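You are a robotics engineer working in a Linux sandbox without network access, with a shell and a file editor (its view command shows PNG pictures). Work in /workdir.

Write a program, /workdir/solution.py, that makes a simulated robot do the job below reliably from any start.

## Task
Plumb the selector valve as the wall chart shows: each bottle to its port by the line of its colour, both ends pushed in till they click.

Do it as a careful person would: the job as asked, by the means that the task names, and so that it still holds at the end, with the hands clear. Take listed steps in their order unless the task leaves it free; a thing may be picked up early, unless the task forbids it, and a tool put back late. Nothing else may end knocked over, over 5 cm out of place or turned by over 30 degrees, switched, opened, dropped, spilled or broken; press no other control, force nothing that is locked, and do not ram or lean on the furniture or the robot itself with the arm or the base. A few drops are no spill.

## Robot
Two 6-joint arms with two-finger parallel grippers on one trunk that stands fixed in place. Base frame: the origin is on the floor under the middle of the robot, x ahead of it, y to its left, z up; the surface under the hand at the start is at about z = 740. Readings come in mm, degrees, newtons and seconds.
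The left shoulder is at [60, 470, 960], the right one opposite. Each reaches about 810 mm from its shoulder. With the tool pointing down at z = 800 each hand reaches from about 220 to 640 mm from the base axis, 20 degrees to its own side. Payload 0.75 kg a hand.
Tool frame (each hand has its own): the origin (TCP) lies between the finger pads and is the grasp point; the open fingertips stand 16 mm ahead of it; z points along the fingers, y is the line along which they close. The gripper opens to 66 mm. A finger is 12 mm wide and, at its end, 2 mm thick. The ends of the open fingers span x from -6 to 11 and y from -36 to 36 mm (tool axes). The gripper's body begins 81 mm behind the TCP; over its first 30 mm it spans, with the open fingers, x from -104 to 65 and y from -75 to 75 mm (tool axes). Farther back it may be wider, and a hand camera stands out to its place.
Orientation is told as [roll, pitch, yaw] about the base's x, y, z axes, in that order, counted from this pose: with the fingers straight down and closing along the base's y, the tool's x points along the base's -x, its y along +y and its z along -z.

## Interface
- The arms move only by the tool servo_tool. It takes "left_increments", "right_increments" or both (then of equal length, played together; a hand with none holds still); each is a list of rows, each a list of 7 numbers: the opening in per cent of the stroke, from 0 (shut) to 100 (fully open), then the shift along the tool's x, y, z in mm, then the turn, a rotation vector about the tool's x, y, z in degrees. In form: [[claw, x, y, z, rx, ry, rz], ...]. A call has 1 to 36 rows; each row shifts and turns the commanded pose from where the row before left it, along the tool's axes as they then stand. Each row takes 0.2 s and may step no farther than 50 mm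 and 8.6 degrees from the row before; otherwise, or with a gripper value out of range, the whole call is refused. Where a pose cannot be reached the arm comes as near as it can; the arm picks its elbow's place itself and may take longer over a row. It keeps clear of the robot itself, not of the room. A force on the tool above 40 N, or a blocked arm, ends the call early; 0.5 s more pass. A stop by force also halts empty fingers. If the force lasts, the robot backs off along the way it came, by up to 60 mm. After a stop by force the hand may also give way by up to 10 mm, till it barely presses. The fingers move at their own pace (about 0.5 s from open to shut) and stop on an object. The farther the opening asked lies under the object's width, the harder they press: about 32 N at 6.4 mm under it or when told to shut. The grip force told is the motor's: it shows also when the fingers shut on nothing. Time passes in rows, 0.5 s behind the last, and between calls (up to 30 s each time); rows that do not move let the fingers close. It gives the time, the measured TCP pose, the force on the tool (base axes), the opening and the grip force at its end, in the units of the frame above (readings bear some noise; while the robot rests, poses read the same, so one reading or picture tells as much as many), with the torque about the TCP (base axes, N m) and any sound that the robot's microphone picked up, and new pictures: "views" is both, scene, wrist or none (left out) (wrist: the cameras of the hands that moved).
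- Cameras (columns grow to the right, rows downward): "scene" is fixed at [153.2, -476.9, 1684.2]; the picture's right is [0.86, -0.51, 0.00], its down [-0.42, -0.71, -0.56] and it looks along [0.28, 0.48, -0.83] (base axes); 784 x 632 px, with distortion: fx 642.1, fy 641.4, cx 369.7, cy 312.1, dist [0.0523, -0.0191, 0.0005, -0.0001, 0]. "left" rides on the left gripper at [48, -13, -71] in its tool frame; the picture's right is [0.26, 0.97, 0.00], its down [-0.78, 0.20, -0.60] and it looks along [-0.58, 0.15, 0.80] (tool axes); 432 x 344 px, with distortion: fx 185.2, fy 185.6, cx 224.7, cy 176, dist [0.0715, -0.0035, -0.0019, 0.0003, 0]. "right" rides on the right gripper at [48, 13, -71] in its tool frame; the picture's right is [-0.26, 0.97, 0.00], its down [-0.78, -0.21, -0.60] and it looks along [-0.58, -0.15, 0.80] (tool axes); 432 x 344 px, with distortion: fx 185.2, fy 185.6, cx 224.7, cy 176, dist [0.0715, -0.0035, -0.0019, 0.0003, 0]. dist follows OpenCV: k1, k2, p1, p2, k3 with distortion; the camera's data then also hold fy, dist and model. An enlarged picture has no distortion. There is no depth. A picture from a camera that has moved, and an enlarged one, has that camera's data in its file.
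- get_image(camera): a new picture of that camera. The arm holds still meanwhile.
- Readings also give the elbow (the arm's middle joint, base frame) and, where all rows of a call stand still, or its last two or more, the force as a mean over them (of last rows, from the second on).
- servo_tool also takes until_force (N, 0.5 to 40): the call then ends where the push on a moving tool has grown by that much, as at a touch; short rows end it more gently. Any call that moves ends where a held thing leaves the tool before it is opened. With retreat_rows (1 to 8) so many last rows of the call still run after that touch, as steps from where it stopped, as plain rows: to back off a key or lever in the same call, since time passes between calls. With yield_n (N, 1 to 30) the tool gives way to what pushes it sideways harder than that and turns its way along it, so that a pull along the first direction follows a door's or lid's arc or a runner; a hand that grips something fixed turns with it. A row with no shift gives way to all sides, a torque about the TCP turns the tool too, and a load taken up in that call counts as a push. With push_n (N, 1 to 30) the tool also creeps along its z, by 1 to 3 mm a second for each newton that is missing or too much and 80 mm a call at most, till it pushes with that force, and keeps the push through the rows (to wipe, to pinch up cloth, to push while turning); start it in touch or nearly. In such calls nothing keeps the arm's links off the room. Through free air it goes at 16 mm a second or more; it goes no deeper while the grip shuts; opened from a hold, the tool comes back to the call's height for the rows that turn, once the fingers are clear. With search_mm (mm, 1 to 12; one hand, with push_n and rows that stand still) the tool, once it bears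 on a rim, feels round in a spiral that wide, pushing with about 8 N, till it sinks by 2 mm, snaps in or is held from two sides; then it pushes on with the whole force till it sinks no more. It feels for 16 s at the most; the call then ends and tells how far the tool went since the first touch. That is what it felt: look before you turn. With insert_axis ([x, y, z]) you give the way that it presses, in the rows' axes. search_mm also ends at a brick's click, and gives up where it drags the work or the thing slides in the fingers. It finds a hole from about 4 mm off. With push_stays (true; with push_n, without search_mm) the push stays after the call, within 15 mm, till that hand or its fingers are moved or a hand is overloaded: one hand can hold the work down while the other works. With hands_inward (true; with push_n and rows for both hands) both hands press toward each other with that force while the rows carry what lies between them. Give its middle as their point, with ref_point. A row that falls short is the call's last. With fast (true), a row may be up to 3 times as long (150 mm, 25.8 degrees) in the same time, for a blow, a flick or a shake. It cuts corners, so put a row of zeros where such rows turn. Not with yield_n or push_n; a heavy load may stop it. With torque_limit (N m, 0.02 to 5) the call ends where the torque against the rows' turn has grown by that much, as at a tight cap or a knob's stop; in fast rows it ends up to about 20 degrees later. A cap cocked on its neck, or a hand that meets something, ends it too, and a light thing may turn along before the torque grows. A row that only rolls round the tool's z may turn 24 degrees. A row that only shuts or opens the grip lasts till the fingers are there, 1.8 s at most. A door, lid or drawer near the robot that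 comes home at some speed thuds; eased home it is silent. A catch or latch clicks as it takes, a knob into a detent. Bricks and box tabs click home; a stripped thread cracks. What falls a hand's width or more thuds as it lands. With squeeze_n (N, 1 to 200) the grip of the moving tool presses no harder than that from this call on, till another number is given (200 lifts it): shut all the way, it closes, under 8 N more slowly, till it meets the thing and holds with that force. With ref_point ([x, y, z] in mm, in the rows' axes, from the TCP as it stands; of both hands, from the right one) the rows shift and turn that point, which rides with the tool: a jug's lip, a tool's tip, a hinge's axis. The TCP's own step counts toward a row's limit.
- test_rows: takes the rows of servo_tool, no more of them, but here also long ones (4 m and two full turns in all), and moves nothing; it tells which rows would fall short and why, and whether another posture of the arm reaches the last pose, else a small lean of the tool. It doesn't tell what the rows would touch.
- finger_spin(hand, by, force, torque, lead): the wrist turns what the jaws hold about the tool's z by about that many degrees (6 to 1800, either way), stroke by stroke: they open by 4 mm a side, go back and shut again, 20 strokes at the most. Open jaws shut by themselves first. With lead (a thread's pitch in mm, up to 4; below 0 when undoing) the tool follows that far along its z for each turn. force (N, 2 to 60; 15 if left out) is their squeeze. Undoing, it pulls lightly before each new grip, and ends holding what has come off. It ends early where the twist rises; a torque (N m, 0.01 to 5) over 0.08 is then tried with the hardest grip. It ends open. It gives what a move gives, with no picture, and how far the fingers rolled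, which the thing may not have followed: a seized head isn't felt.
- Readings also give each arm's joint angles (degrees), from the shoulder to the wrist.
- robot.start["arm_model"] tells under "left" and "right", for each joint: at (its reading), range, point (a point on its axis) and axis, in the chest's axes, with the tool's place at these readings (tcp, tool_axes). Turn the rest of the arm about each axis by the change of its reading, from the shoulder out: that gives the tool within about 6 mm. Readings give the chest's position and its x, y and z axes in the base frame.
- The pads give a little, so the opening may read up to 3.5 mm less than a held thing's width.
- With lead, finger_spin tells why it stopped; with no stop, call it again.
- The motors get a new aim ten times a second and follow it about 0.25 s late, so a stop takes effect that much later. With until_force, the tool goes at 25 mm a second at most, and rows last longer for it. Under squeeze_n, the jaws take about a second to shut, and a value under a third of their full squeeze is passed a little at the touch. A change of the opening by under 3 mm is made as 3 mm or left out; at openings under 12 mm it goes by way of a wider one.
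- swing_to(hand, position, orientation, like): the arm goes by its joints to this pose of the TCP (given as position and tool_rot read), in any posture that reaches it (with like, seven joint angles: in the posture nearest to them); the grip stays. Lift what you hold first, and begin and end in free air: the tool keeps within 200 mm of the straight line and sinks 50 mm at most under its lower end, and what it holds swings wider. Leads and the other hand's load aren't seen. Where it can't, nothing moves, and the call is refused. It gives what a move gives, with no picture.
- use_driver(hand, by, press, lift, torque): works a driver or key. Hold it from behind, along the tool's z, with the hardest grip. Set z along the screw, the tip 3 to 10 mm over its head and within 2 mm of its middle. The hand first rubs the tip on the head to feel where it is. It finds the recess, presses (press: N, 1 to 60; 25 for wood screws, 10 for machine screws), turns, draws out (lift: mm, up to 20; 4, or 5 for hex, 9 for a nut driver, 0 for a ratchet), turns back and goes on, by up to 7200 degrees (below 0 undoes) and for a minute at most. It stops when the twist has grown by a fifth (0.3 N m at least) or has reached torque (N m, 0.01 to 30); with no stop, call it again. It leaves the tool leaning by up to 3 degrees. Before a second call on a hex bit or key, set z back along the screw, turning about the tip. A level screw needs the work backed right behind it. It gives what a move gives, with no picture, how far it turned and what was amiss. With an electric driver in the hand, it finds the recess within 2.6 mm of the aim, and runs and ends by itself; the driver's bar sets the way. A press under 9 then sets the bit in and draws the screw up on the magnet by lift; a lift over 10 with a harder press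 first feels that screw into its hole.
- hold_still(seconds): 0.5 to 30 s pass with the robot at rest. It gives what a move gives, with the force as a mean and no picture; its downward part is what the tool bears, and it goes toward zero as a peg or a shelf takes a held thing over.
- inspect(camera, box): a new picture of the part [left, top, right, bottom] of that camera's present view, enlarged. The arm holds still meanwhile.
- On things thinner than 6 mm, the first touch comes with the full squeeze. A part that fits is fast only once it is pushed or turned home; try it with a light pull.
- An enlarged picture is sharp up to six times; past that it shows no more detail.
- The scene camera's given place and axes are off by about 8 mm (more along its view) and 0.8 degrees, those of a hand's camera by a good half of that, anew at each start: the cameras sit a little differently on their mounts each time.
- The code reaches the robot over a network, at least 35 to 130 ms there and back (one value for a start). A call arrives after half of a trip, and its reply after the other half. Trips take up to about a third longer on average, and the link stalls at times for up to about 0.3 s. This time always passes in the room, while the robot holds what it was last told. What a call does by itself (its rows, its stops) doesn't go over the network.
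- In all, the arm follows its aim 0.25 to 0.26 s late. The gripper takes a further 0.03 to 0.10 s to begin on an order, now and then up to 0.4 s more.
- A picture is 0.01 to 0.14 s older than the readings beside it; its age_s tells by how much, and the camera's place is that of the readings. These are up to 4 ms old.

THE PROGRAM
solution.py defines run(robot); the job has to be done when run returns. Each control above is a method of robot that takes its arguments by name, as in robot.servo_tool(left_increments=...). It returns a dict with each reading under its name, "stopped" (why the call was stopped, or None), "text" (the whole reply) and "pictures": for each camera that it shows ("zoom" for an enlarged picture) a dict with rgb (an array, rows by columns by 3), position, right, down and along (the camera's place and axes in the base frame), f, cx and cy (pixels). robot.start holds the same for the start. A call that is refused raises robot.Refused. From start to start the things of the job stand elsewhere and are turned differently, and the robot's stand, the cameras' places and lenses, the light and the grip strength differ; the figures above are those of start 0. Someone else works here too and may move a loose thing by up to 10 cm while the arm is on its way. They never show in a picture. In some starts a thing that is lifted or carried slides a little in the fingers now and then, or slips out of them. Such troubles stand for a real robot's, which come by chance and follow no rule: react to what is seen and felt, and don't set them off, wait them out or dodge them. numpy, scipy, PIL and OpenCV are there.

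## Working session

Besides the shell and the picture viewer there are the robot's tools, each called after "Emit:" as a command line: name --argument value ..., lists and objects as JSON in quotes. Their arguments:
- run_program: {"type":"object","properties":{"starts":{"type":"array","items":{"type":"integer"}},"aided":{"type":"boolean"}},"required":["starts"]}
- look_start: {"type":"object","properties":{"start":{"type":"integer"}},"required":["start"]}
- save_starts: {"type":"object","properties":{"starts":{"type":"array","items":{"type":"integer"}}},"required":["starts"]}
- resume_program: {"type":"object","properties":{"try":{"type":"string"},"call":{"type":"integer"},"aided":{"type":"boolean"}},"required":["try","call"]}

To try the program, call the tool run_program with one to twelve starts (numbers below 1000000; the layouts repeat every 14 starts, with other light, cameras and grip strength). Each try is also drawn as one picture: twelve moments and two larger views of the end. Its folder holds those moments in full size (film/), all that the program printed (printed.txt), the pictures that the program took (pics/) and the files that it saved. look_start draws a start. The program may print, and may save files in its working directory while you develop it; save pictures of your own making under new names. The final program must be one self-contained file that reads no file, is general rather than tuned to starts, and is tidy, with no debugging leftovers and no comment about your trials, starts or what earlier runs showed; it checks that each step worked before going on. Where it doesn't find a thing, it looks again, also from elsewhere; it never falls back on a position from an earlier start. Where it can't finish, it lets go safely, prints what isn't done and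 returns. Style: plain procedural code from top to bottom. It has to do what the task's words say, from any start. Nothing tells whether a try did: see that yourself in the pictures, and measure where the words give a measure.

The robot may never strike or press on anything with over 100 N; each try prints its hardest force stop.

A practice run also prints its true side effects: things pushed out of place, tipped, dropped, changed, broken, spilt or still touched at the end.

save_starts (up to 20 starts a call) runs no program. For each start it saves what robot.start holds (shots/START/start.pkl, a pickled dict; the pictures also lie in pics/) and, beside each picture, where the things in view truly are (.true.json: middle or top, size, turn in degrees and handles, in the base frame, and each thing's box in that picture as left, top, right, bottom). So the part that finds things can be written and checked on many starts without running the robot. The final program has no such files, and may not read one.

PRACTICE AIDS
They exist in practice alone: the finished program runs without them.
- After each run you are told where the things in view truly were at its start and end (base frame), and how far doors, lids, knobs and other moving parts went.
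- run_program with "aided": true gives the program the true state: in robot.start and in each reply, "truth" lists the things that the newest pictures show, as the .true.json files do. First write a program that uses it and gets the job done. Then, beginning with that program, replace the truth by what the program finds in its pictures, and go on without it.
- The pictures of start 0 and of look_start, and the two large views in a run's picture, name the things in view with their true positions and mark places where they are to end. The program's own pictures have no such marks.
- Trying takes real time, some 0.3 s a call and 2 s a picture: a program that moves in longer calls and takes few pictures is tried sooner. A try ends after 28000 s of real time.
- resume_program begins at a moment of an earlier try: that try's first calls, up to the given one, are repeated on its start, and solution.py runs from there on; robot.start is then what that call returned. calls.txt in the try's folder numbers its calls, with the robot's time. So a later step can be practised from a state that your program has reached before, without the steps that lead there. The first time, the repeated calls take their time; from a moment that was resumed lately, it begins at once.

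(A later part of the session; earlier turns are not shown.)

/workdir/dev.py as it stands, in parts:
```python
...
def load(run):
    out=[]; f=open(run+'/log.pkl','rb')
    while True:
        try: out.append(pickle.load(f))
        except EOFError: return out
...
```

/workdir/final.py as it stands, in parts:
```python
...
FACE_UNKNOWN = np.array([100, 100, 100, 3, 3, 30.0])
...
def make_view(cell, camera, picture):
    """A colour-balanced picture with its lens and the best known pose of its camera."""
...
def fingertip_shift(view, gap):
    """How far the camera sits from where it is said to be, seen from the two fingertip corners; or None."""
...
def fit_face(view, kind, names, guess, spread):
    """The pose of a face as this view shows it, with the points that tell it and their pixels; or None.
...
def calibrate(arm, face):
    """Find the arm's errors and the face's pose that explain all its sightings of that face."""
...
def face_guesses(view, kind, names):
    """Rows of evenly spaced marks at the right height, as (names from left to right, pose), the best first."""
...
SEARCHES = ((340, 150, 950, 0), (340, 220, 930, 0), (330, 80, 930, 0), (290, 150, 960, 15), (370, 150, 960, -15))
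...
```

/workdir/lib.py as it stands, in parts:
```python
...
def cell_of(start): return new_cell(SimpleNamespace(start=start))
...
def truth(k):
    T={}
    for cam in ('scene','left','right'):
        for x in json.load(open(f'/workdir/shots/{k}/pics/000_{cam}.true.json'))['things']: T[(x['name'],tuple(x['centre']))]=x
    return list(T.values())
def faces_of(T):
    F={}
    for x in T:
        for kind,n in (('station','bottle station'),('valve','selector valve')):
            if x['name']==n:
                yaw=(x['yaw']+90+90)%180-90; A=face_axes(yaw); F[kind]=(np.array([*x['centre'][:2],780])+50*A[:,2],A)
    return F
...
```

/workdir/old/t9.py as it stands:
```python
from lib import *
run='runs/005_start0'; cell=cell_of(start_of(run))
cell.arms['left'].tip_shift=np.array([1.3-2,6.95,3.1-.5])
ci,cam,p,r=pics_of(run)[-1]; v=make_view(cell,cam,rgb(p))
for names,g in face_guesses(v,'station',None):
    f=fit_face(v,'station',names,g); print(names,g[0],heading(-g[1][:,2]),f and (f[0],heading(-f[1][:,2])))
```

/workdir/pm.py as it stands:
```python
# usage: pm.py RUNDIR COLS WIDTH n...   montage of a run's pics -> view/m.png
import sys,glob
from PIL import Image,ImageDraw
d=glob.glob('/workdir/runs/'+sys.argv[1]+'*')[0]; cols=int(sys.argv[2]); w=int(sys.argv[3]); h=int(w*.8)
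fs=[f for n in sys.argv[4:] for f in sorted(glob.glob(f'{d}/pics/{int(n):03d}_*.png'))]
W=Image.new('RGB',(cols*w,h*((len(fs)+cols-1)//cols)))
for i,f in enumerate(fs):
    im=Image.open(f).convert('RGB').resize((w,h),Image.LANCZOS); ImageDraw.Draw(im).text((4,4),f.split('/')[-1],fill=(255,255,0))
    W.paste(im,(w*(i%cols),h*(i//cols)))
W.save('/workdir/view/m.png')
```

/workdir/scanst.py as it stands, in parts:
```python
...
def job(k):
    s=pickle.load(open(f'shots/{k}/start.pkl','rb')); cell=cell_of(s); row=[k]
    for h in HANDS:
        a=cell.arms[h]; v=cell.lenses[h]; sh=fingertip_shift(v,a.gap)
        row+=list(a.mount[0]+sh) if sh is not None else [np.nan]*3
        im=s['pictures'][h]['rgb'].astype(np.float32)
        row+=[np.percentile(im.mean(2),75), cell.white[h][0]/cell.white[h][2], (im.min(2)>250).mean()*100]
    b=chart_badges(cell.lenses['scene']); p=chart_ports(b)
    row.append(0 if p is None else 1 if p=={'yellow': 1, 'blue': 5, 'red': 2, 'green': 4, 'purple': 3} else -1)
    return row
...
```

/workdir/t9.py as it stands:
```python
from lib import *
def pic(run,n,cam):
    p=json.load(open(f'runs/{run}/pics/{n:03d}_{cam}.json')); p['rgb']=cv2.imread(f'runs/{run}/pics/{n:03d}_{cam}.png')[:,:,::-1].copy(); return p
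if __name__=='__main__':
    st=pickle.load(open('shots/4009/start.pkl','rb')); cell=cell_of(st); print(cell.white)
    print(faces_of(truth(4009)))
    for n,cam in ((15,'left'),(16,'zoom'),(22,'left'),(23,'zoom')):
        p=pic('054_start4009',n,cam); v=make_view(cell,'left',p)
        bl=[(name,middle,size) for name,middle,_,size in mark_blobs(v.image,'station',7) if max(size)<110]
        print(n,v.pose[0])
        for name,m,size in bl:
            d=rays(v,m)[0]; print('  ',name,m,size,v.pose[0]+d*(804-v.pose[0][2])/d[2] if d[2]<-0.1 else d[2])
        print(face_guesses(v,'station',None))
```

```bash
cd /workdir && ls runs | wc -l && du -sh runs && df -h . | tail -1 && cat > t12.py <<'E'
from t9 import *
import collections
S=[np.array([x,y,z]) for x,y,z,_ in SEARCHES]
for d in sorted(glob.glob('runs/0[45]*')):
    calls=[l.split()[-1] for l in open(d+'/calls.txt')] if os.path.exists(d+'/calls.txt') else []
    if not calls or calls[0]!='swing_to': continue
    s=''.join({'swing_to':'S','get_image':'G','inspect':'i','servo_tool':'.'}.get(c,'?') for c in calls[:75])
    print(d[5:].ljust(18),s)
E
python t12.py | tail -90
```

```text
146
12G	runs
/dev/vda        252G   13G   69G  16% /
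040_start15        SSGi.i.Gi.i.i.i.i.i.i..i.Gi.i.i.i.i.i..G..G..Gi.i.i..i..Gi.i.i...i..ii.ii..
040_start21        SSGi.i.Gi.i.i.i.i.i..i.Gi.i.i.i.i.i.i..G..G..Gi.i.i..i..Gi.Gi.Gi.i.i.....i.
040_start22        SSGi.i.Gi.i.i.i.i.i..i.Gi.i.i.i.i.i.i..G..G.G.G..Gi.i.i.i..G.G.G.Gi.i.i..i.
040_start23        SSGi.i.Gi.i.i.i.i.i.i..i.Gi.i.i.i.i.i..G..G..Gi.Gi.i.i.i..Gi.i.i.i..ii.ii..
041_start26        SSGi.i.Gii.i.i.i.i.i..i.Gi.i.i.i.i.i..G..G.G.G..Gi.i.i.i..Gi.G.G.Gi.i.i...i
041_start29        SSGi.i.Gi.i.i.i.i.i.i..i.Gi.i.i.i.i.i..G.G..G..G.Gi.i..i..i..Gi.i.i......i.
041_start35        SSGi.i.Gi.i.i.i.i.i..i.Gi.i.i.i.i.i.i..G..G..Gi.i.i...i..Gi.i.i.i..ii.ii..i
042_start2         SSGi.i.Gii.i.i.i.i..i.Gi.i.i.i.i.i.i..G..G.G..Gi.i.i...i..Gi.G.Gi.i.i...i..
042_start26        SSGi.i.Gii.i.i.i.i.i..i.Gi.i.i.i.i.i..G..G.G.G..Gi.i.i...i..Gi.G.G.Gi.i..i.
042_start29        SSGi.i.Gi.i.i.i.i.i.i..i.Gi.i.i.i.i.i..G.G..G..Gi.Gi.i..i....i..Gi.i.i.i..i
042_start456791    SSGi.i.Gi.i.i.i.i.i..i.Gi.i.i.i.i..G..G..Gi.i.i......i..Gi.i.i...i..ii.ii..
048_start202       SSGi.i.Gi.Gi.Gi.Gi.Gii.i.i.i.i.i.i..i.Gi.i.i.i.i.i..G.G..G..G.Gi.Gi.i.i..i.
048_start204       SSGi.i.Gi.Gi.i.i.i.i.i.i..i.Gi.i.i.i.i.i.i..G.G..G.G.G..Gi.Gi.i.i....i..G.G
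048_start209       SSGi.i.Gi.i.i.i.i.i..i.Gi.i.i.i.i..G..G..Gi.i.i.i..Gi.i.i.i..ii.ii..ii.....
048_start213       SSGi.i.Gi.i.i.i.i.i..i.Gi.i.i.i.i..G..G.G.G..Gi.i.i.i..G.G.Gi.i.i......i...
048_start236       SSGi.i.Gi.i.i.i.i.i.i..i.Gi.i.i.i.i.i..G.G..G..Gi.i.i....i..Gi.G.G.Gi.i..i.
048_start238       SSGi.i.Gi.i.i.i.i.i..i.Gi.i.i.i.i.i.i..G..G..Gi.i.i...i..Gi.i.i.i..ii.ii..i
048_start248       SSGi.i.Gi.i.i.i.i..i.Gi.i.i.i.i.i..G.G..G..G.G.Gi.i.i.i..Gi.i.i......i...ii
048_start256       SSGi.i.Gi.i.i.i.i.i..i.Gi.i.i.i.i.i..G..G..Gi.Gi.i..i.i..Gi.i.i...i..ii.ii.
048_start286       SSGi.i.Gi.Gi.Gi.Gi.Gii.i.i.i.i.i.i.Gi.i.i.i.i.i.i.Gi.i.i.i.i.i.i..i.Gi.i.i.
048_start289       SSGi.i.i.Gi.i.i.i.i.i.i..i.Gi.i.i.i.i.i..G.G..G..G.Gi.i..i......i...Gi.i.i.
048_start291       SSGi.i.Gi.Gi.Gi.Gii.i.i.i.i.i..i.Gi.i.i.i.i.i.i..G.G..G..G.Gi.G.Gi.i.i...i.
048_start292       SSGi.i.Gii.i.i.i.i.i.i..i.Gi.i.i.i.i.i..G.G..G..G.Gi.i.i.i..Gi.G.G.Gi.i..i.
049_start1001      SSGi.i.Gi.i.i.i.i.i..i.Gi.i.i.i.i.i.i..G..G..Gi.i.i......i....Gi.Gi.Gi.i.i.
049_start1002      SSGi.i.Gi.Gi.i.i.i.i.i.i..i.Gi.i.i.i.i.i.i..G.G..G.G.G..Gi.Gi.i.i.i..G.G.G.
049_start1003      SSGi.i.Gi.i.i.i.i.i.i..i.Gi.i.i.i.i.i..G.G..G..G.Gi.i.i.i..Gi.i.i...i..ii.i
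049_start1004      SSGi.i.Gi.i.i.i.i..i.Gi.i.i.i.i.i..G.G.G..G..G.G.Gi.i.i....i..Gi.i.i.i..ii.
049_start1005      SSGi.i.Gi.Gi.Gi.i.i.i.i.i..i.Gi.i.i.i.i.i.i..G.G..G..Gi.Gi.i..i...i..Gi.i.i
049_start1006      SSGi.i.Gii.i.i.i.i.i..i.Gi.i.i.i.i.i..G..G.G.G..Gi.i.i.i..Gi.G.G.Gi.i..i...
049_start1007      SSGi.i.Gi.i.i.i.i.i..i.Gi.i.i.i.i..G..G..Gi.i.i.i..Gi.i.i......i..ii.ii..ii
049_start1008      SSGi.i.Gi.i.i.i.i.i..i.Gi.i.i.i.i.i.i..G..G..Gi.i.i.....i..Gi.i.i......i..i
049_start1009      SSGi.i.Giii.i.i.i.i.i.i..i.Gi.i.i.i.i.i..G..G..Gi.i.i.i..Gi.i.i.i..ii.ii..i
049_start1010      SSGi.i.Gi.i.i.i.i..i.Gi.i.i.i.i.i..G..G.G..Gi.i.i...i..G.Gi.Gi.i.i.i..ii.ii
049_start1011      SSGi.i.Gi.i.i.i.i.i..i.Gi.i.i.i.i..G..G.G.G..Gi.i..i.i..G.G.Gi.i.i..i..ii.i
049_start1012      SSGi.i.Gi.i.i.i.i.i..i.Gi.i.i.i.i.i..G..G..Gi.Gi.i.i.i..Gi.i.i.i..ii.ii..ii
050_start1007      SSGi.i.Gi.i.i.i.i.i..i.Gi.i.i.i.i..G..G..Gi.i.i...i..Gi.i.i.i..ii.ii.
050_start204       SSGi.i.Gi.Gi.i.i.i.i.i.i..i.Gi.i.i.i.i.i.i..G..G.G.G..Gi.Gi.i.i.i..G.G.G.Gi
050_start248       SSGi.i.Gi.i.i.i.i..i.Gi.i.i.i.i.i..G.G.G..G..G.G.Gi.i.i...i..Gi.i.i.i..ii.i
050_start26        SSGi.i.Gi.i.i.i.i.i..i.Gi.i.i.i.i.i..G..G.G.G..Gi.i..i.i..Gi.G.G.Gi.i..i..i
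051_start2001      SSGi.i.Gi.i.i.i.i.i..i.Gi.i.i.i.i..G..G..Gi.i.i...i..Gi.i.i...i..ii.ii..ii.
051_start2002      SSGi.i.Gi.i.i.i.i.i..i.Gi.i.i.i.i.i.i..G..G..Gi.i.i.....i...Gi.i.i......i..
051_start2003      SSGi.i.Gi.i.i.i.i.i.i..i.Gi.i.i.i.i.i..G..G..Gi.Gi.i.i...i..Gi.i.i...i..ii.
051_start2004      SSGi.i.Gi.i.i.i.i..i.Gi.i.i.i.i.i..G..G.G..Gi.i.i...i..G.Gi.G.Gi.i.i.i..ii.
051_start2005      SSGi.i.Gii.i.i.i.i.i..i.Gi.i.i.i.i..G..G.G.G..Gi.i..i...i..G.G.Gi.i...i....
051_start2006      SSGi.i.Gii.i.i.i.i.i..i.Gi.i.i.i.i.i..G.G..G..G.Gi.i.i...i..Gi.i...i...i..i
051_start2007      SSGi.i.Gi.Gi.Gi.i.i.i.i.i.i..i.Gi.i.i.i.i.i..G..G..Gi.i.i.i..Gi.Gi.i.i...i.
051_start2008      SSGi.i.Gi.i.i.i.i.i.i..i.Gi.i.i.i.i.i..G.G..G..G.Gi.G.Gi.i..i......i..Gi.i.
051_start2009      SSGi.i.Gi.i.i.i.i.i..i.Gi.i.i.i.i.i.i..G..G..Gi.i.i....i..Gi.Gi.Gi.i.i..i..
051_start2010      SSGi.i.Gi.Gi.i.i.i.i.i.i..i.Gi.i.i.i.i.i.i..G..G.G.G..G.Gi.i.i.i..G.G.G.Gi.
051_start2011      SSGi.i.Gii.i.i.i.i.i.i..i.Gi.i.i.i.i.i..G.G..G..G.Gi.i.i....i..Gi.i.i.i..ii
051_start2012      SSGi.i.Gi.Gii.i.i.i.i.Gi.i.i.i.i.Gi.i.i.i.i..i.Gi.i.i.i.i.i..G..G..G.Gi.Gi.
052_start2007      SSGi.i.Gi.Gi.Gi.i.i.i.i.i.i..i.Gi.i.i.i.i.i..G..G..Gi.ii..i...i..Gi.Gi.ii.i
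052_start3001      SSGi.i.Gii.i.i.i.i.i.i..i.Gii.i.i.i.i.i..G..G..Gi.ii.i....i..Gi.Gi.ii.i....
052_start3004      SSGi.i.Gi.Gi.Gi.Gi.Gi.i.i.i.i.i.i..i.Gi.i.i.i.i.i.i..G..G.G.G..Gi.ii.i.i..G
052_start3008      SSGi.i.Gi.i.i.i.i.i..i.Gi.i.i.i.i.i..G..G.G.G..G.Gi.ii.i...i..Gi.G.G.Gi.ii.
052_start3015      SSGi.i.Gi.i.i.i.i.i.i..i.Giii.i.i.i.i.i..G..G..Gi.ii.i....i..Gi.Gi.ii.i.i..
052_start3029      SSGi.i.Gii.i.i.i.i.i.i..i.Gi.i.i.i.i.i..G..G..Gi.ii...i...i..Gi.Gi.ii.i.i..
052_start3043      SSGi.i.Gii.i.i.i.i.i.i..i.Gi.i.i.i.i.i..G..G..Gi.ii.i...i..Gi.Gi.ii.i...i..
052_start3057      SSGi.i.Gi.i.i.i.i.i.i..i.Gi.i.i.i.i.i..G..G..Gi.ii.i.i..Gi.Gi.ii..i...i....
053_start1007      SSGi.i.Gi.i.i.i.i.i..i.Gi.i.i.i.i..G..G..Gi.ii.i....i..Gi.ii.i...i..ii.ii..
053_start204       SSGi.i.Gi.Gi.i.i.i.i.i.i..i.Gi.i.i.i.i.i.i..G..G.G.G..G.Gi.ii.i...i..G.G.G.
053_start248       SSGi.i.Gi.i.i.i.i..i.Gi.i.i.i.i.i..G.G.G..G..G.G.Gi.ii.i.i..Gi.ii.i...i..ii
053_start26        SSGi.i.Gii.i.i.i.i.i..i.Gi.i.i.i.i.i..G..G.G.G..Gi.ii.i...i..Gi.G.G.Gi.ii..
053_start3001      SSGi.i.Gi.Gi.Gi.Gii.i.i.i.i.i.i..i.Gi.i.i.i.i.i..G..G..Gi.ii....i...i..Gi.G
053_start3002      SSGi.i.Gi.i.i.i.i.i.i..i.Gi.i.i.i.i.i..G.G..G..G.Gi.G.Gi.ii...i.i..Gi.ii.i.
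053_start3071      SSGi.i.Gi.i.i.i.i.i.i..i.Gi.i.i.i.i.i..G..G..Gi.ii.i....i..Gi.ii...i....i..
053_start3085      SSGi.i.Gi.Gi.Gi.i.i.i.i.i.i..i.Gi.i.i.i.i.i..G..G..Gi.ii.i.....i..Gi.Gi.ii.
054_start4001      SSGi.i.Gi.Gi.Gi.Gi.i.i.i.i.i..i.Gi.i.i.i.i.i.i..G.G..G..G.Gi.Gi.ii.i.i..Gi.
054_start4002      SSGi.i.Gi.i.i.i.i.i..i.Gi.i.i.i.i.i..G.G..G.G.G..G.Gi.ii..i....i..G.G.G.Gi.
054_start4003      SSGi.i.Gi.i.i.i.i.i..i.Gi.i.i.i.i..G..G..Gi.ii.i....i..Gi.ii...i....i..ii.i
054_start4004      SSGi.i.Gi.i.i.i.i.i..i.Gi.i.i.i.i.i.i..G..G..Gi.ii.i..i..Gi.ii.i..i..ii.ii.
054_start4005      SSGi.i.Gi.i.i.i.i.i.i..i.Gi.i.i.i.i.i..G..G..Gi.Gi.ii.i.i..Gi.ii..i.i..ii.i
054_start4006      SSGi.i.Gii.i.i.i.i..i.Gi.i.i.i.i.i.i..G..G.G..Gi.ii.i.i..G.Gi.Gi.ii.i.i..ii
054_start4007      SSGi.i.Gii.i.i.i.i.i..i.Gi.i.i.i.i..G..G.G..Gi.ii.i...i..G.Gi.Gi.ii.i......
054_start4008      SSGi.i.Gii.i.i.i.i.i.i..i.Gi.i.i.i.i.i..G.G..G..G.Gi.ii.i......i..Gi.ii.i.i
054_start4009      SSGi.i.Gi.Gi.Gi.Gi.Gi.S.S
054_start4010      SSGi.i.i.i.i.i.S.S
054_start4011      SSGi.i.Gi.i.i.i.i.i..i.Gi.i.i.i.i.i.i..G..G..Gi.ii.i.i..Gi.Gi.Gi.ii..i..i..
054_start4012      SSGi.i.Gi.Gi.Gi.Gi.Gi.i.i.i.i.i.i..i.Gi.i.i.i.i.i.i..G..G.G.G..Gi.ii..i.i..
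```

```bash
cd /workdir && cat src/f_find.py src/g_grip.py src/h_plug.py
```

```text
# ---------------------------------------------------------------- finding plugs

# How far a plug may be from where it is thought to be: along the line of sight, then along and about its axes.
LEVEL_SPREAD = np.array([16, 6, 6, 4, 3, 3, 14.0])
PROPPED_SPREAD = np.array([16, 6, 6, 4, 15, 18, 14.0])
LYING_SPREAD = np.array([8, 4, 4, 2, 3, 3, 7.0])
HELD_SPREAD = np.array([2, 2.5, 0.7, 2.5, 2, 12, 1.5])
STANDING_SPREAD = np.array([1.0, 3.5, 0.7, 0.7, 15, 2, 2])
GOOD_FIT = 1.5
FAIR_FIT = 1.3                          # enough where the fingers or a socket tell that the plug is there

# Where a hand looks over the table from, as x, y outwards, z, heading outwards and tilt.
SCANS = ((300, 160, 950, 60, -30), (260, 260, 950, 0, -30), (340, 260, 950, 90, -30), (260, 180, 920, -30, -15),
         (340, 20, 960, 60, -30), (420, 140, 960, 90, -30), (300, 80, 920, 0, -15))


def other(hand):
    return HANDS[1 - HANDS.index(hand)]


def socket_index(cell, hand, colour):
    return cell.names[hand].index(colour if hand == "left" else cell.ports[colour])


def socket_of(cell, hand, colour, face=None):
    """The frame of the socket for this hand's end of a line."""
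    return chain(face or cell.faces[hand], (socket_place(FACE_OF[hand], socket_index(cell, hand, colour)), np.eye(3)))


def plug_at(socket, lean, place):
    """The pose of a plug that points square at a socket, with its pin's end at a place in the socket's frame."""
    return placed(socket, np.add(place, [0, 0, PIN_END])), turn([0, 0, heading(-socket[1][:, 2])]) @ turn([lean, 0, 0])


def lying_level(cell, hand):
    return cell.faces[hand][0][2] - SOCKET_HEIGHT + PLUG_RADIUS - 2


def scan_pose(hand, scan):
    x, y, z, yaw, tilt = scan
    return np.array([x, y * SIDE[hand], z], float), tool_axes(yaw * SIDE[hand], tilt)


def refit(cell, hand, colour, plug, spread):
    """Look closely at a plug whose pose is roughly known; gives its pose and how well that fits."""
    return best_fit(zoom(cell, hand, placed(plug, PLUG_BOX), 2 + 1.5 * spread[1]), colour, [plug, plug], spread)


def lying_guesses(cell, hand, view, colour):
    """Where plugs of a colour seem to lie in full view on the open table close by, this hand's end first."""
    guesses = [guess for guess in plug_guesses(view, colour, lying_level(cell, hand))
               if in_view(view, placed(guess, [[-36, 0, 0], [36, 0, 0]])) and np.linalg.norm(guess[0] - view.pose[0]) < 480
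               and clearance(cell, np.linspace(view.pose[0], guess[0], 30)) > 0]
    return sorted(guesses[:3], key=lambda guess: -SIDE[hand] * guess[0][1])


def other_lines(view, colour, level):
    """Points of the table that lines of the other colours cover."""
    covered = np.max([tint(view.image, name) for name in HUES if name != colour], axis=0)[::2, ::2] > 0.6
    directions = rays(view, np.r_[[view.centre], 2 * np.argwhere(covered)[:, ::-1]])[1:]
    return view.pose[0] + directions * (level - view.pose[0][2]) / np.minimum(directions[:, 2:], -0.1)


def far_to_near(cell):
    """The colours in the order in which no line has to be carried over a loose one."""
    ahead = {colour: [] for colour in HUES}
    for hand in HANDS:
        missing = set(HUES)
        for scan in SCANS[:3]:
            if missing:
                travel(cell, {hand: scan_pose(hand, scan)})
                view = snap(cell, hand)
            for colour in sorted(missing):
                for place, _ in lying_guesses(cell, hand, view, colour)[:1]:
                    if SIDE[hand] * place[1] > 0:
                        ahead[colour].append(place[0])
                        missing.remove(colour)
        travel(cell, {hand: rest_pose(hand)})
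    note("ahead", {c: np.round(a) for c, a in ahead.items()})
    return sorted(HUES, key=lambda colour: -np.mean(ahead[colour] or [0.0]))


def find_lying(cell, hand, colour):
    """The pose of a loose plug on the table that is this hand's to take."""
    arm, partner = cell.arms[hand], cell.arms[other(hand)]
    both_loose = partner.held is None and (partner.hand, colour) not in cell.seated
    arm.claw = 100.0
    for pose in (scan_pose(hand, scan) for scan in SCANS):
        if ease(cell, hand, pose) < 15 or np.linalg.norm(pose[0] - tool_pose(partner)[0]) < 260:
            continue
        travel(cell, {hand: pose})
        view = snap(cell, hand)
        for guess in lying_guesses(cell, hand, view, colour):
            if both_loose and SIDE[hand] * guess[0][1] < -40 or np.linalg.norm(guess[0] - tool_pose(partner)[0]) < 60:
                continue
            both_ways = [guess, guess, (guess[0], turn([0, 0, 180]) @ guess[1])]
            closer = zoom(cell, hand, placed(guess, PLUG_BOX), 11)
            for spread in (LEVEL_SPREAD, PROPPED_SPREAD):
                plug, quality = best_fit(closer, colour, both_ways, spread)
                note("   seen", hand, colour, plug[0], round(heading(plug[1][:, 0])), round(quality, 2), round(lying_level(cell, hand), 1), "pitch", round(np.degrees(np.arcsin(plug[1][2, 0]))))
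                if quality > GOOD_FIT and -18 < plug[0][2] - lying_level(cell, hand) < 18 + PIN_END * abs(plug[1][2, 0]):
                    arm.clutter = other_lines(view, colour, lying_level(cell, hand))
                    return plug
    raise Trouble(f"the {hand} hand finds no loose {colour} plug")


def hemmed_in(cell, hand, colour, plug):
    """Whether another line lies so close beside a plug that the fingers would catch it."""
    beside = placed(plug, list(product(range(-12, 11), (-13, -11, -9, 9, 11, 13), [-4])))
    view = zoom(cell, hand, beside)
    note("   hemmed", [round(float(sample(tint(view.image, name), project(view, [beside])).sum()), 1) for name in HUES if name != colour])
    return any(sample(tint(view.image, name), project(view, [beside])).sum() > 4 for name in HUES if name != colour)


def standing_plug(cell, hand, colour, socket):
    """The pose of a plug of this colour that is seen in a socket, and how far it stands out from home; or None."""
    plug, quality = refit(cell, hand, colour, plug_at(socket, 0.0, (0, 0, HOME + 1)), STANDING_SPREAD)
    pin = placed(chain(inverse(socket), plug), [PIN_END, 0, 0])
    note("   standing", hand, colour, pin - [0, 0, HOME], round(quality, 2))
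    return (plug, pin[2] - HOME) if quality > FAIR_FIT and np.hypot(*pin[:2]) < 5 else None


def find_standing(cell, hand, colour):
    """The pose of a plug of this colour in any socket of a hand's face, or None."""
    for face in view_face(cell, hand):
        view = snap(cell, hand)
        colouring = tint(view.image, colour)
        for index in range(5):
            socket = chain(face, (socket_place(FACE_OF[hand], index), np.eye(3)))
            body = placed(socket, np.linspace((0, 0, 10), (0, 0, 30), 8))
            found = sample(colouring, project(view, [body])).mean() > 0.5 and standing_plug(cell, hand, colour, socket)
            if found:
                return found[0]
    return None


def check_seats(cell, hand, colours):
    """Look which of these plugs stand home in their sockets, and keep account of them."""
    doubtful = set(colours)
    for face in view_face(cell, hand):
        for colour in sorted(doubtful):
            found = standing_plug(cell, hand, colour, socket_of(cell, hand, colour, face))
            if found and found[1] < 0.9:
                doubtful.remove(colour)
                cell.seated.add((hand, colour))
        if not doubtful:
            return
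    cell.seated -= {(hand, colour) for colour in doubtful}
    print(f"not seen home in the {FACE_OF[hand]}:", ", ".join(sorted(doubtful)))

# ---------------------------------------------------------------- taking and laying down

def plainest_first(tilts, leans, skews):
    styles = product(tilts, leans, skews)
    return sorted(styles, key=lambda style: 0.5 * style[0] + abs(style[1]) + 0.7 * min(abs(style[2]), 30))


# Ways to take a plug, as (tilt, lean, skew): those fit for pushing it in, and those that only serve to shift it.
WORKING_GRIPS = plainest_first((30, 38, 46), (0, -10, 10), (0, -10, 10))
SOCKET_GRIPS = plainest_first((30, 38), (0, -15, 15, -30, 30, -45, 45), (0,))
SHIFTING_GRIPS = plainest_first((5, 25, 45), (0, -12, 12, -24, 24, -32, 32), (0, -18, 18, 180))
OVER_A_LINE = 2.8                       # how much higher than usual the fingertips stay to pass over a line


def grip_pose(plug, style, up=0.0):
    """Where the tool takes a plug, or waits so many mm above that.  A slight slope of the plug is not followed."""
    tilt, lean, skew = style
    slope = np.degrees(np.arcsin(plug[1][2, 0]))
    frame = turn([0, 0, heading(plug[1][:, 0])]) @ turn([0, np.clip(slope, -7, 7) - slope, 0]) @ turn([0, 0, skew])
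    axes, sideways = frame @ tool_axes(0.0, tilt, lean), np.sin(np.radians(lean))
    tip = [-6.0 - 0.4 * max(up - 12, 0), -up * sideways, up - 5.5 + 10 * abs(sideways)]
    return plug[0] + frame @ tip - axes @ TIP, axes


def grip_ease(cell, hand, plug, style):
    return min(ease(cell, hand, grip_pose(plug, style, up)) for up in (0, 55))


def grip_style(cell, hand, plug, styles, least):
    """The plainest of these ways to take a plug that leaves the arm enough room, or None."""
    style = max(styles, key=lambda style: min(grip_ease(cell, hand, plug, style), 10.0))
    note("   style", style, round(grip_ease(cell, hand, plug, style), 1))
    return style if grip_ease(cell, hand, plug, style) > least else None


def gripping(arm):
    return arm.claw == 0 and 10.0 < arm.gap < 14.8


def take(cell, hand, colour, plug, style, wary=False):
    """Come down on a plug, looking again at each stage, and shut the fingers on it; tells whether the grip is deep.

    A wary hand keeps its fingertips above a line that lies beside the plug.
    """
    arm = cell.arms[hand]
    arm.claw, higher = 50.0, 0.0
    travel(cell, {hand: grip_pose(plug, style, 55)})
    for up, claw, within in ((12, 50.0, 2.5), (0, 34.0, 1.3), (0, 34.0, 2.0)):
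        plug, quality = refit(cell, hand, colour, plug, LYING_SPREAD * (0.5 if arm.claw < 50 else 1.0))
        note("   plug", up, plug[0], turn_vector(turn([0, 0, -heading(plug[1][:, 0])]) @ plug[1]), round(quality, 2))
        if quality < FAIR_FIT:
            raise Trouble(f"the {colour} plug is not where it was")
        if wary and up and hemmed_in(cell, hand, colour, plug):
            higher = OVER_A_LINE
        arm.claw = claw
        settle(cell, hand, grip_pose(plug, style, up + higher), within)
    if abs(style[1]) > 20:              # the lower finger rises as it closes, so the hand follows it down
        set_claw(cell, hand, 25.0)
        press(cell, hand, grip_pose(plug, style, higher - 3), -3 * UP)
    note("   miss", chain(inverse(grip_pose(plug, style)), tool_pose(arm))[0])
    place, axes = chain(inverse(tool_pose(arm)), plug)
    set_claw(cell, hand, 0.0)
    note("   gap", arm.gap, place)
    if not gripping(arm):
        raise Trouble(f"the {hand} hand did not get the {colour} plug")
    along, across = unit(axes[:, 0] * [1, 0, 1]), np.array([0.0, -np.sign(axes[0, 0]), 0.0])
    arm.held = place * [1, 0, 1], np.array([along, across, np.cross(along, across)]).T
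    return not higher


def check_hold(cell, hand, colour):
    """See how the plug sits in the fingers now."""
    arm = cell.arms[hand]
    for spread in (HELD_SPREAD, 2 * HELD_SPREAD, 3 * HELD_SPREAD):
        if not gripping(arm):
            break
        plug, quality = refit(cell, hand, colour, chain(tool_pose(arm), arm.held), spread)
        note("   held", hand, chain(inverse(tool_pose(arm)), plug)[0], turn_vector(chain(inverse(tool_pose(arm)), plug)[1]), round(quality, 2), arm.gap)
        if quality > (GOOD_FIT if spread is HELD_SPREAD else FAIR_FIT):
            arm.held = chain(inverse(tool_pose(arm)), plug)
            return
    raise Trouble(f"the {hand} hand has lost hold of the {colour} plug")


def draw_back(cell, hands, back, up):
    """Move the held plugs back along their line, so that it stays slack, and up."""
    goals = {}
    for hand in hands:
        arm = cell.arms[hand]
        position, axes = tool_pose(arm)
        goals[hand] = position + up * UP - back * (axes @ arm.held[1])[:, 0], axes
    move(cell, goals, 12 if up else 6)


def let_go(cell, hand):
    """Open the fingers a little and raise them off the plug."""
    arm = cell.arms[hand]
    arm.held = None
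    set_claw(cell, hand, 34.0)
    position, axes = tool_pose(arm)
    move(cell, {hand: (position - 25 * axes[:, 2], axes)}, 10)
    homeward = unit(arm.points[1] - position) + UP
    move(cell, {hand: (position - 35 * axes[:, 2] + 22 * homeward, axes)}, 15)


def parking_pose(cell, hand, colour):
    """The tool's pose for laying the held plug down close by, clear of the other lines and easy to take again."""
    arm, partner = cell.arms[hand], cell.arms[other(hand)]
    position, axes = chain(tool_pose(arm), arm.held)
    axes = swing(axes[:, 0], axes[:, 0] * [1, 1, 0]) @ axes
    far_end = tool_pose(partner)[0] if partner.held else socket_of(cell, partner.hand, colour)[0]
    anchored = partner.held or (partner.hand, colour) in cell.seated
    outermost = SIDE[hand] * cell.faces[hand][0][1] + FACES[FACE_OF[hand]]["width"] / 2 + 10
    options = []
    for x, y, yaw in product(range(-150, 151, 25), range(-150, 151, 25), range(-90, 91, 30)):
        place = np.array([position[0] + x, position[1] + y, lying_level(cell, hand)])
        taut = np.linalg.norm(place - far_end) > max(400.0, np.linalg.norm(position - far_end))
        on_table = SIDE[hand] * place[1] < outermost and place[0] >= min(position[0], 280.0)
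        if on_table and not (anchored and taut):
            crowding = 25 - np.linalg.norm(arm.clutter - place, axis=1).min(initial=25)
            options.append((np.linalg.norm([x, y, 1.5 * yaw]) + 8 * crowding, place, turn([0, 0, yaw]) @ axes))
    best, most = None, 0.0
    for _, place, axes in sorted(options, key=lambda option: option[0]):
        pose = chain((place + 8 * UP, axes), inverse(arm.held))
        merit = min(room(cell, grip_pose((place, axes), WORKING_GRIPS[0])), clearance(cell, [place]) - 25)
        if merit > most:
            merit = min(merit, grip_ease(cell, hand, (place, axes), WORKING_GRIPS[0]), 10 + ease(cell, hand, pose))
        if merit > most and ease(cell, hand, pose) > 3:
            best, most = pose, merit
        if most > 22:
            break
    if best is None:
        raise Trouble(f"the {hand} hand has nowhere to lay the {colour} plug")
    note("   park", chain(best, arm.held)[0], round(heading(chain(best, arm.held)[1][:, 0])), round(most))
    return best


def lay_down(cell, hand, colour):
    position, axes = parking_pose(cell, hand, colour)
    travel(cell, {hand: (position + 25 * UP, axes)}, 15)
    move(cell, {hand: (position, axes)}, 10)
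    let_go(cell, hand)


def pick_up(cell, hand, colour):
    """Get a working grip on this hand's end of a line; a plug that lies awkwardly or hemmed in is shifted first."""
    plug = (hand, colour) in cell.tried and find_standing(cell, hand, colour)
    if plug:
        style = grip_style(cell, hand, plug, SOCKET_GRIPS, 2)
        if not style:
            raise Trouble(f"the {hand} hand has no room to take the {colour} plug out again")
        take(cell, hand, colour, plug, style)
        draw_back(cell, [hand], 30, 0)
        return
    partner = cell.arms[other(hand)]
    for attempt in range(4):
        plug = find_lying(cell, hand, colour)
        if partner.held and np.linalg.norm(plug[0] - tool_pose(partner)[0]) < 280:
            raise Trouble(f"the {colour} plugs lie too close together for both hands")
        working = grip_style(cell, hand, plug, WORKING_GRIPS, 5)
        style = working or grip_style(cell, hand, plug, SHIFTING_GRIPS, 2)
        if not style:
            break
        if take(cell, hand, colour, plug, style, wary=attempt < 3) and working:
            return
        draw_back(cell, [hand], 5, 25)
        lay_down(cell, hand, colour)
    raise Trouble(f"the {hand} hand has no room to take the {colour} plug")


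def drag_line(cell, hand):
    """Pull a line some way over the table by its held end, which draws the loose end out of its corner; then slacken it."""
    position, axes = tool_pose(cell.arms[hand])
    for share in (1.0, 0.7, 0.4):
        x = position[0] + share * (400 - position[0])
        taut, slack = ((np.array([x, position[1] + share * out * SIDE[hand], TABLE + 70]), axes) for out in (55, -15))
        if min(ease(cell, hand, taut), ease(cell, hand, slack)) > 10:
            draw_back(cell, [hand], 0, 20)
            for goal in (taut, slack):
                travel(cell, {hand: goal}, 12)
            return

# ---------------------------------------------------------------- pushing a plug in

LOOKOUTS = ((0.4, 100, 50), (0.9, 115, 80), (0.0, 115, 65))     # share of the way to the face's middle, up, out
PUSHES = (0, 2, 3.5, 5, 6.5, 8, 9.5, 11, 12.5, 14, 16, 18, 21, 24, 28, 32, 36)
MOST_SHOVE = 45.0                       # how far pushes that do not click may slide a box in all


def socket_pose(arm, socket, lean, place):
    return chain(plug_at(socket, lean, place), inverse(arm.held))


def pin_place(arm, socket):
    return placed(chain(inverse(socket), chain(tool_pose(arm), arm.held)), [PIN_END, 0, 0])


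def easiest_lean(cell, hand, socket, places):
    """How far the hand leans sideways to hold its plug at these places with the most ease."""
    arm = cell.arms[hand]

    def leeway(lean):
        poses = [socket_pose(arm, socket, lean, place) for place in places]
        return min(min(freedom(arm, pose), 5 + clearance(cell, placed(pose, BULK))) for pose in poses)

    lean = max(-SIDE[hand] * np.arange(-10, 46, 5), key=lambda lean: min(leeway(lean), 20.0) - 0.3 * abs(lean))
    note("   lean", lean, round(leeway(lean)))
    if leeway(lean) < 2:
        raise Trouble(f"the {hand} hand has no room at its socket")
    return lean


def lookout_pose(cell, hand, colour, lookout):
    """A pose over a socket from which the hand sees the face past the plug that it holds."""
    socket = socket_of(cell, hand, colour)
    place = np.array(lookout) * [placed(inverse(socket), cell.faces[hand][0])[0], 1, 1]
    return socket_pose(cell.arms[hand], socket, easiest_lean(cell, hand, socket, [place]), place)


def carry(cell, hand, colour):
    """Bring a hand's plug over its socket; the other hand keeps its end out of the way with the line slack."""
    goals = {hand: lookout_pose(cell, hand, colour, LOOKOUTS[0])}
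    partner = cell.arms[other(hand)]
    if partner.held:
        work = placed(socket_of(cell, hand, colour), [0, 50, 40])
        socket = socket_of(cell, partner.hand, colour)
        poses = [socket_pose(partner, socket, 0.0, (right, 70, out)) for right in range(-260, 261, 20) for out in (80, 130)]
        goals[partner.hand] = min((pose for pose in poses if SIDE[hand] * (work - pose[0])[1] > 0), key=lambda pose: (
            abs(np.linalg.norm(pose[0] - work) - 340) + 10 * max(20 - ease(cell, partner.hand, pose), 0)))
    travel(cell, goals, 15)


def sight_socket(cell, hand, colour):
    """The frame of the socket for the held plug, as it is seen now."""
    for lookout in LOOKOUTS:
        pose = lookout_pose(cell, hand, colour, lookout)
        if miss(tool_pose(cell.arms[hand]), pose)[0] > 15:
            travel(cell, {hand: pose}, 15)
        face = check_face(cell, hand)
        if face:
            return socket_of(cell, hand, colour, face)
    raise Trouble(f"the {FACE_OF[hand]} is not to be seen where it stood")


def aiming_place(arm, lean, aside):
    """Where the pin waits in front of a socket so that the camera sees the hole over the plug and between the fingers."""
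    out = 16.0
    eye, peephole = placed(inverse(arm.held), [arm.mount[0] + arm.camera_shift, PEEPHOLE])
    through, over = (eye + sight * (PIN_END + out - eye[0]) / sight[0]
                     for sight in (peephole - eye, [PLUG_HALF, 0, PLUG_RADIUS] - eye))
    _, left, up = turn([lean, 0, 0]) @ [0.0, -through[1], min(0.0, -11.0 - over[2])]
    return aside - left, up, out


def aim_at_hole(cell, hand, colour, socket, lean):
    """The socket's frame, shifted across the line of sight to where its hole is seen from close by; or None."""
    arm = cell.arms[hand]
    for aside in (0, 4 * SIDE[hand], -4 * SIDE[hand]):
        move(cell, {hand: socket_pose(arm, socket, lean, aiming_place(arm, lean, aside))}, 8)
        check_hold(cell, hand, colour)
        view = zoom(cell, hand, [socket[0]], 15)
        holes = find_sockets(*flatten(view, socket, (-12, 12), (-12, 12), 4.0), FACE_OF[hand], 4.0, close=True)
        note("   hole", [(round(float(q), 2), p) for q, p in holes])
        if holes:
            shift = socket[1][:, :2] @ holes[0][1]
            sight = unit(socket[0] + shift - view.pose[0])
            return socket[0] + shift - sight * (shift @ sight), socket[1]
    return None


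def push_home(cell, hand, socket, lean):
    """Feel the pin into the hole and push it home, a little harder each time; tells whether it clicked.

    The hand tends to ride up, which jams the pin, so it is held down a little.  The firm pushes are short,
    since a lasting one would slide the box over the table.
    """
    arm, inward = cell.arms[hand], -socket[1][:, 2]
    cell.heard = ""
    pin = pin_place(arm, socket)
    for force in PUSHES:
        near, far = (socket_pose(arm, socket, lean, (0, 0, pin[2] - stroke)) for stroke in (1.5, 4.0))
        down = -UP * np.clip(2 + pin[1], 0, 4) * (pin[2] < -1.5)
        if pin[2] < -3.5 or force > 10:
            push, rest = pressing(arm, far, (force + 3) * inward + down), pressing(arm, near, 0.6 * force * inward + down)
            hindrance = drive(cell, {hand: [push, rest, rest]}, fast=True)
        else:
            hindrance = press(cell, hand, near, force * inward + down)
        pin = pin_place(arm, socket)
        note("   push", force, pin)
        if hindrance or "snap" in cell.heard or pin[2] < HOME - 4 or np.hypot(*pin[:2]) > 4.5:
            break
    note("   jab", f"{force}{'' if 'snap' in cell.heard else 'X'}", pin)
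    press(cell, hand, socket_pose(arm, socket, lean, (0, 0, pin[2])), np.zeros(3))
    return "snap" in cell.heard and "pop" not in cell.heard


def plug_in(cell, hand, colour):
    """Push the held plug into its socket till it clicks, let go and see that it stays.

    Only when the hole does not show from close by, time after time, does it go by the view of the whole face.
    """
    arm = cell.arms[hand]
    for attempt in range(4):
        socket = sight_socket(cell, hand, colour)
        check_hold(cell, hand, colour)
        if not -14 < placed(inverse(arm.held), TIP)[0] < 2:
            raise Trouble(f"the {colour} plug has slid too far in the {hand} hand")
        lean = easiest_lean(cell, hand, socket, [(0, 0, HOME), (0, 30, 24)])
        travel(cell, {hand: socket_pose(arm, socket, lean, (0, 30, 24))}, 15)
        hole = aim_at_hole(cell, hand, colour, socket, lean)
        if hole or attempt == 2:
            socket = hole or socket
            for out in (8, 3):
                move(cell, {hand: socket_pose(arm, socket, lean, (0, 0, out))}, 4)
            cell.tried.add((hand, colour))
            if push_home(cell, hand, socket, lean):
                let_go(cell, hand)
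                check_seats(cell, hand, [colour])
                return
            pin = pin_place(arm, socket)
            cell.shoved[hand] += max(HOME / 2 - pin[2], 0.0)
            move(cell, {hand: socket_pose(arm, socket, lean, (*pin[:2], 16))}, 6)
            if cell.shoved[hand] > MOST_SHOVE:
                raise Trouble(f"more pushing would shove the {FACE_OF[hand]} out of place")
    raise Trouble(f"the {colour} plug does not click into the {FACE_OF[hand]}")
```

Emit:
save_starts --starts '[2012,3001,3004,4001,4012,1005,2007,3085,2010,1002,1009,3015,4006,4007,4008,2005,2006,2011,1006,3029]'

```text
shots/2012: start.pkl, pics/000_scene.true.json, pics/000_right.true.json, pics/000_left.true.json
shots/3001: start.pkl, pics/000_scene.true.json, pics/000_right.true.json, pics/000_left.true.json
shots/3004: start.pkl, pics/000_scene.true.json, pics/000_right.true.json, pics/000_left.true.json
shots/4001: start.pkl, pics/000_scene.true.json, pics/000_right.true.json, pics/000_left.true.json
shots/4012: start.pkl, pics/000_scene.true.json, pics/000_right.true.json, pics/000_left.true.json
shots/1005: start.pkl, pics/000_scene.true.json, pics/000_right.true.json, pics/000_left.true.json
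shots/2007: start.pkl, pics/000_scene.true.json, pics/000_right.true.json, pics/000_left.true.json
shots/3085: start.pkl, pics/000_scene.true.json, pics/000_right.true.json, pics/000_left.true.json
shots/2010: start.pkl, pics/000_scene.true.json, pics/000_right.true.json, pics/000_left.true.json
shots/1002: start.pkl, pics/000_scene.true.json, pics/000_right.true.json, pics/000_left.true.json
shots/1009: start.pkl, pics/000_scene.true.json, pics/000_right.true.json, pics/000_left.true.json
shots/3015: start.pkl, pics/000_scene.true.json, pics/000_right.true.json, pics/000_left.true.json
shots/4006: start.pkl, pics/000_scene.true.json, pics/000_right.true.json, pics/000_left.true.json
shots/4007: start.pkl, pics/000_scene.true.json, pics/000_right.true.json, pics/000_left.true.json
shots/4008: start.pkl, pics/000_scene.true.json, pics/000_right.true.json, pics/000_left.true.json
shots/2005: start.pkl, pics/000_scene.true.json, pics/000_right.true.json, pics/000_left.true.json
shots/2006: start.pkl, pics/000_scene.true.json, pics/000_right.true.json, pics/000_left.true.json
shots/2011: start.pkl, pics/000_scene.true.json, pics/000_right.true.json, pics/000_left.true.json
shots/1006: start.pkl, pics/000_scene.true.json, pics/000_right.true.json, pics/000_left.true.json
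shots/3029: start.pkl, pics/000_scene.true.json, pics/000_right.true.json, pics/000_left.true.json
```

```bash
cd /workdir && ls runs/051_start2012/pics | head -60 | tr '\n' ' '; python pm.py 051_start2012 5 380 9 10 11 13 15 17 19 21 22 24 26 28 30 32 33
```

```text
000_left.json 000_left.png 000_right.json 000_right.png 000_scene.json 000_scene.png 003_scene.json 003_scene.png 004_zoom.json 004_zoom.png 006_zoom.json 006_zoom.png 009_left.json 009_left.png 010_zoom.json 010_zoom.png 012_left.json 012_left.png 013_zoom.json 013_zoom.png 014_zoom.json 014_zoom.png 017_zoom.json 017_zoom.png 019_zoom.json 019_zoom.png 021_zoom.json 021_zoom.png 024_zoom.json 024_zoom.png 027_left.json 027_left.png 028_zoom.json 028_zoom.png 030_zoom.json 030_zoom.png 033_zoom.json 033_zoom.png 035_zoom.json 035_zoom.png 038_zoom.json 038_zoom.png 040_left.json 040_left.png 041_zoom.json 041_zoom.png 044_zoom.json 044_zoom.png 046_zoom.json 046_zoom.png 049_zoom.json 049_zoom.png 051_zoom.json 051_zoom.png 055_zoom.json 055_zoom.png 058_right.json 058_right.png 059_zoom.json 059_zoom.png 
```

```bash
cd /workdir && cat > t13.py <<'E'
from t9 import *
import sys
def seq(run):
    out=[]
    for f in sorted(glob.glob(f'runs/{run}/pics/*.json')):
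        n,cam=os.path.basename(f)[:-5].split('_'); out.append((int(n),cam))
    return out
def replay(run,ns,hand='left'):
    k=int(run.split('start')[1]); st=pickle.load(open(f'shots/{k}/start.pkl','rb')); cell=cell_of(st); arm=cell.arms[hand]
    sh=fingertip_shift(make_view(cell,hand,pic(run,6,'zoom')),66.0); arm.camera_shift=arm.camera_shift+sh; print('shift',sh)
    return cell,arm
if __name__=='__main__':
    run='051_start2012'; cell,arm=replay(run,None); hand='left'
    print(faces_of(truth(2012)))
    for g,zs in ((('zoom',13),(14,17,19,21,24)),(('left',27),(28,30,33,35,38)),(('left',40),(41,44,46,49,51))):
        names,face=face_guesses(make_view(cell,hand,pic(run,g[1],g[0])),'station',cell.names.get(hand))[0]; cell.names[hand]=names
        arm.sightings=[]
        for n in zs:
            v=make_view(cell,hand,pic(run,n,'zoom')); fit=fit_face(v,'station',names,face,FACE_UNKNOWN)
            if fit:
                arm.sightings.append((v,*fit[1:])); face,mis=calibrate(arm,fit[0] if len(arm.sightings)==1 else face); print(n,len(fit[1]),face[0],round(mis,2),arm.errors)
            else: print(n,None)
E
python t13.py; python pm.py 051_start2012 5 380 14 17 19 21 24 28 30 33 35 38 41 44 46 49 51
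```

```text
shift [-8.29  2.65  9.94]
{'station': (array([521.64,  66.27, 780.  ]), array([[ 0.37,  0.  , -0.93],
       [-0.93,  0.  , -0.37],
       [ 0.  ,  1.  ,  0.  ]]))}
14 6 [544.71  79.53 796.54] 0.18 [ 0.   -0.48 -0.48 -1.43 -0.3   0.09  0.01 -0.16 -0.01]
17 7 [534.63  66.62 798.43] 0.35 [-0.   -0.96 -0.23 -0.92 -1.72 -1.97  0.3   0.22  0.14]
19 None
21 None
24 8 [530.91  64.88 791.9 ] 0.48 [-0.   -0.53  0.09  0.13 -2.46 -2.32  0.13 -0.68  0.17]
28 8 [542.55  81.98 796.2 ] 0.28 [ 0.   -0.34 -0.34 -1.22 -0.32  0.18  0.02 -0.12 -0.01]
30 None
33 6 [526.94  56.68 793.6 ] 0.71 [-0.   -1.36  0.71  0.73 -3.83 -4.39 -0.39 -0.61  0.28]
35 None
38 8 [529.76  61.03 789.42] 0.79 [ 0.   -0.46  0.06  0.66 -3.2  -2.54 -0.42 -0.35  0.18]
41 8 [544.8   82.52 798.32] 0.2 [-0.   -0.35 -0.35 -1.62 -0.21  0.13  0.01 -0.16 -0.01]
44 6 [535.76  64.36 802.53] 0.47 [-0.   -1.36 -0.09 -0.9  -1.74 -3.43  0.56  0.03  0.21]
46 5 [528.    61.53 784.7 ] 0.91 [-0.   -0.21  0.54  0.95 -3.74 -2.46 -0.45 -0.86  0.16]
49 6 [531.39  61.8  790.36] 0.89 [ 0.   -0.5   0.09  0.05 -3.05 -2.5  -0.19  0.01  0.19]
51 8 [530.3   62.47 788.03] 0.85 [-0.   -0.34  0.23  0.37 -3.22 -2.25 -0.26 -0.36  0.21]
```

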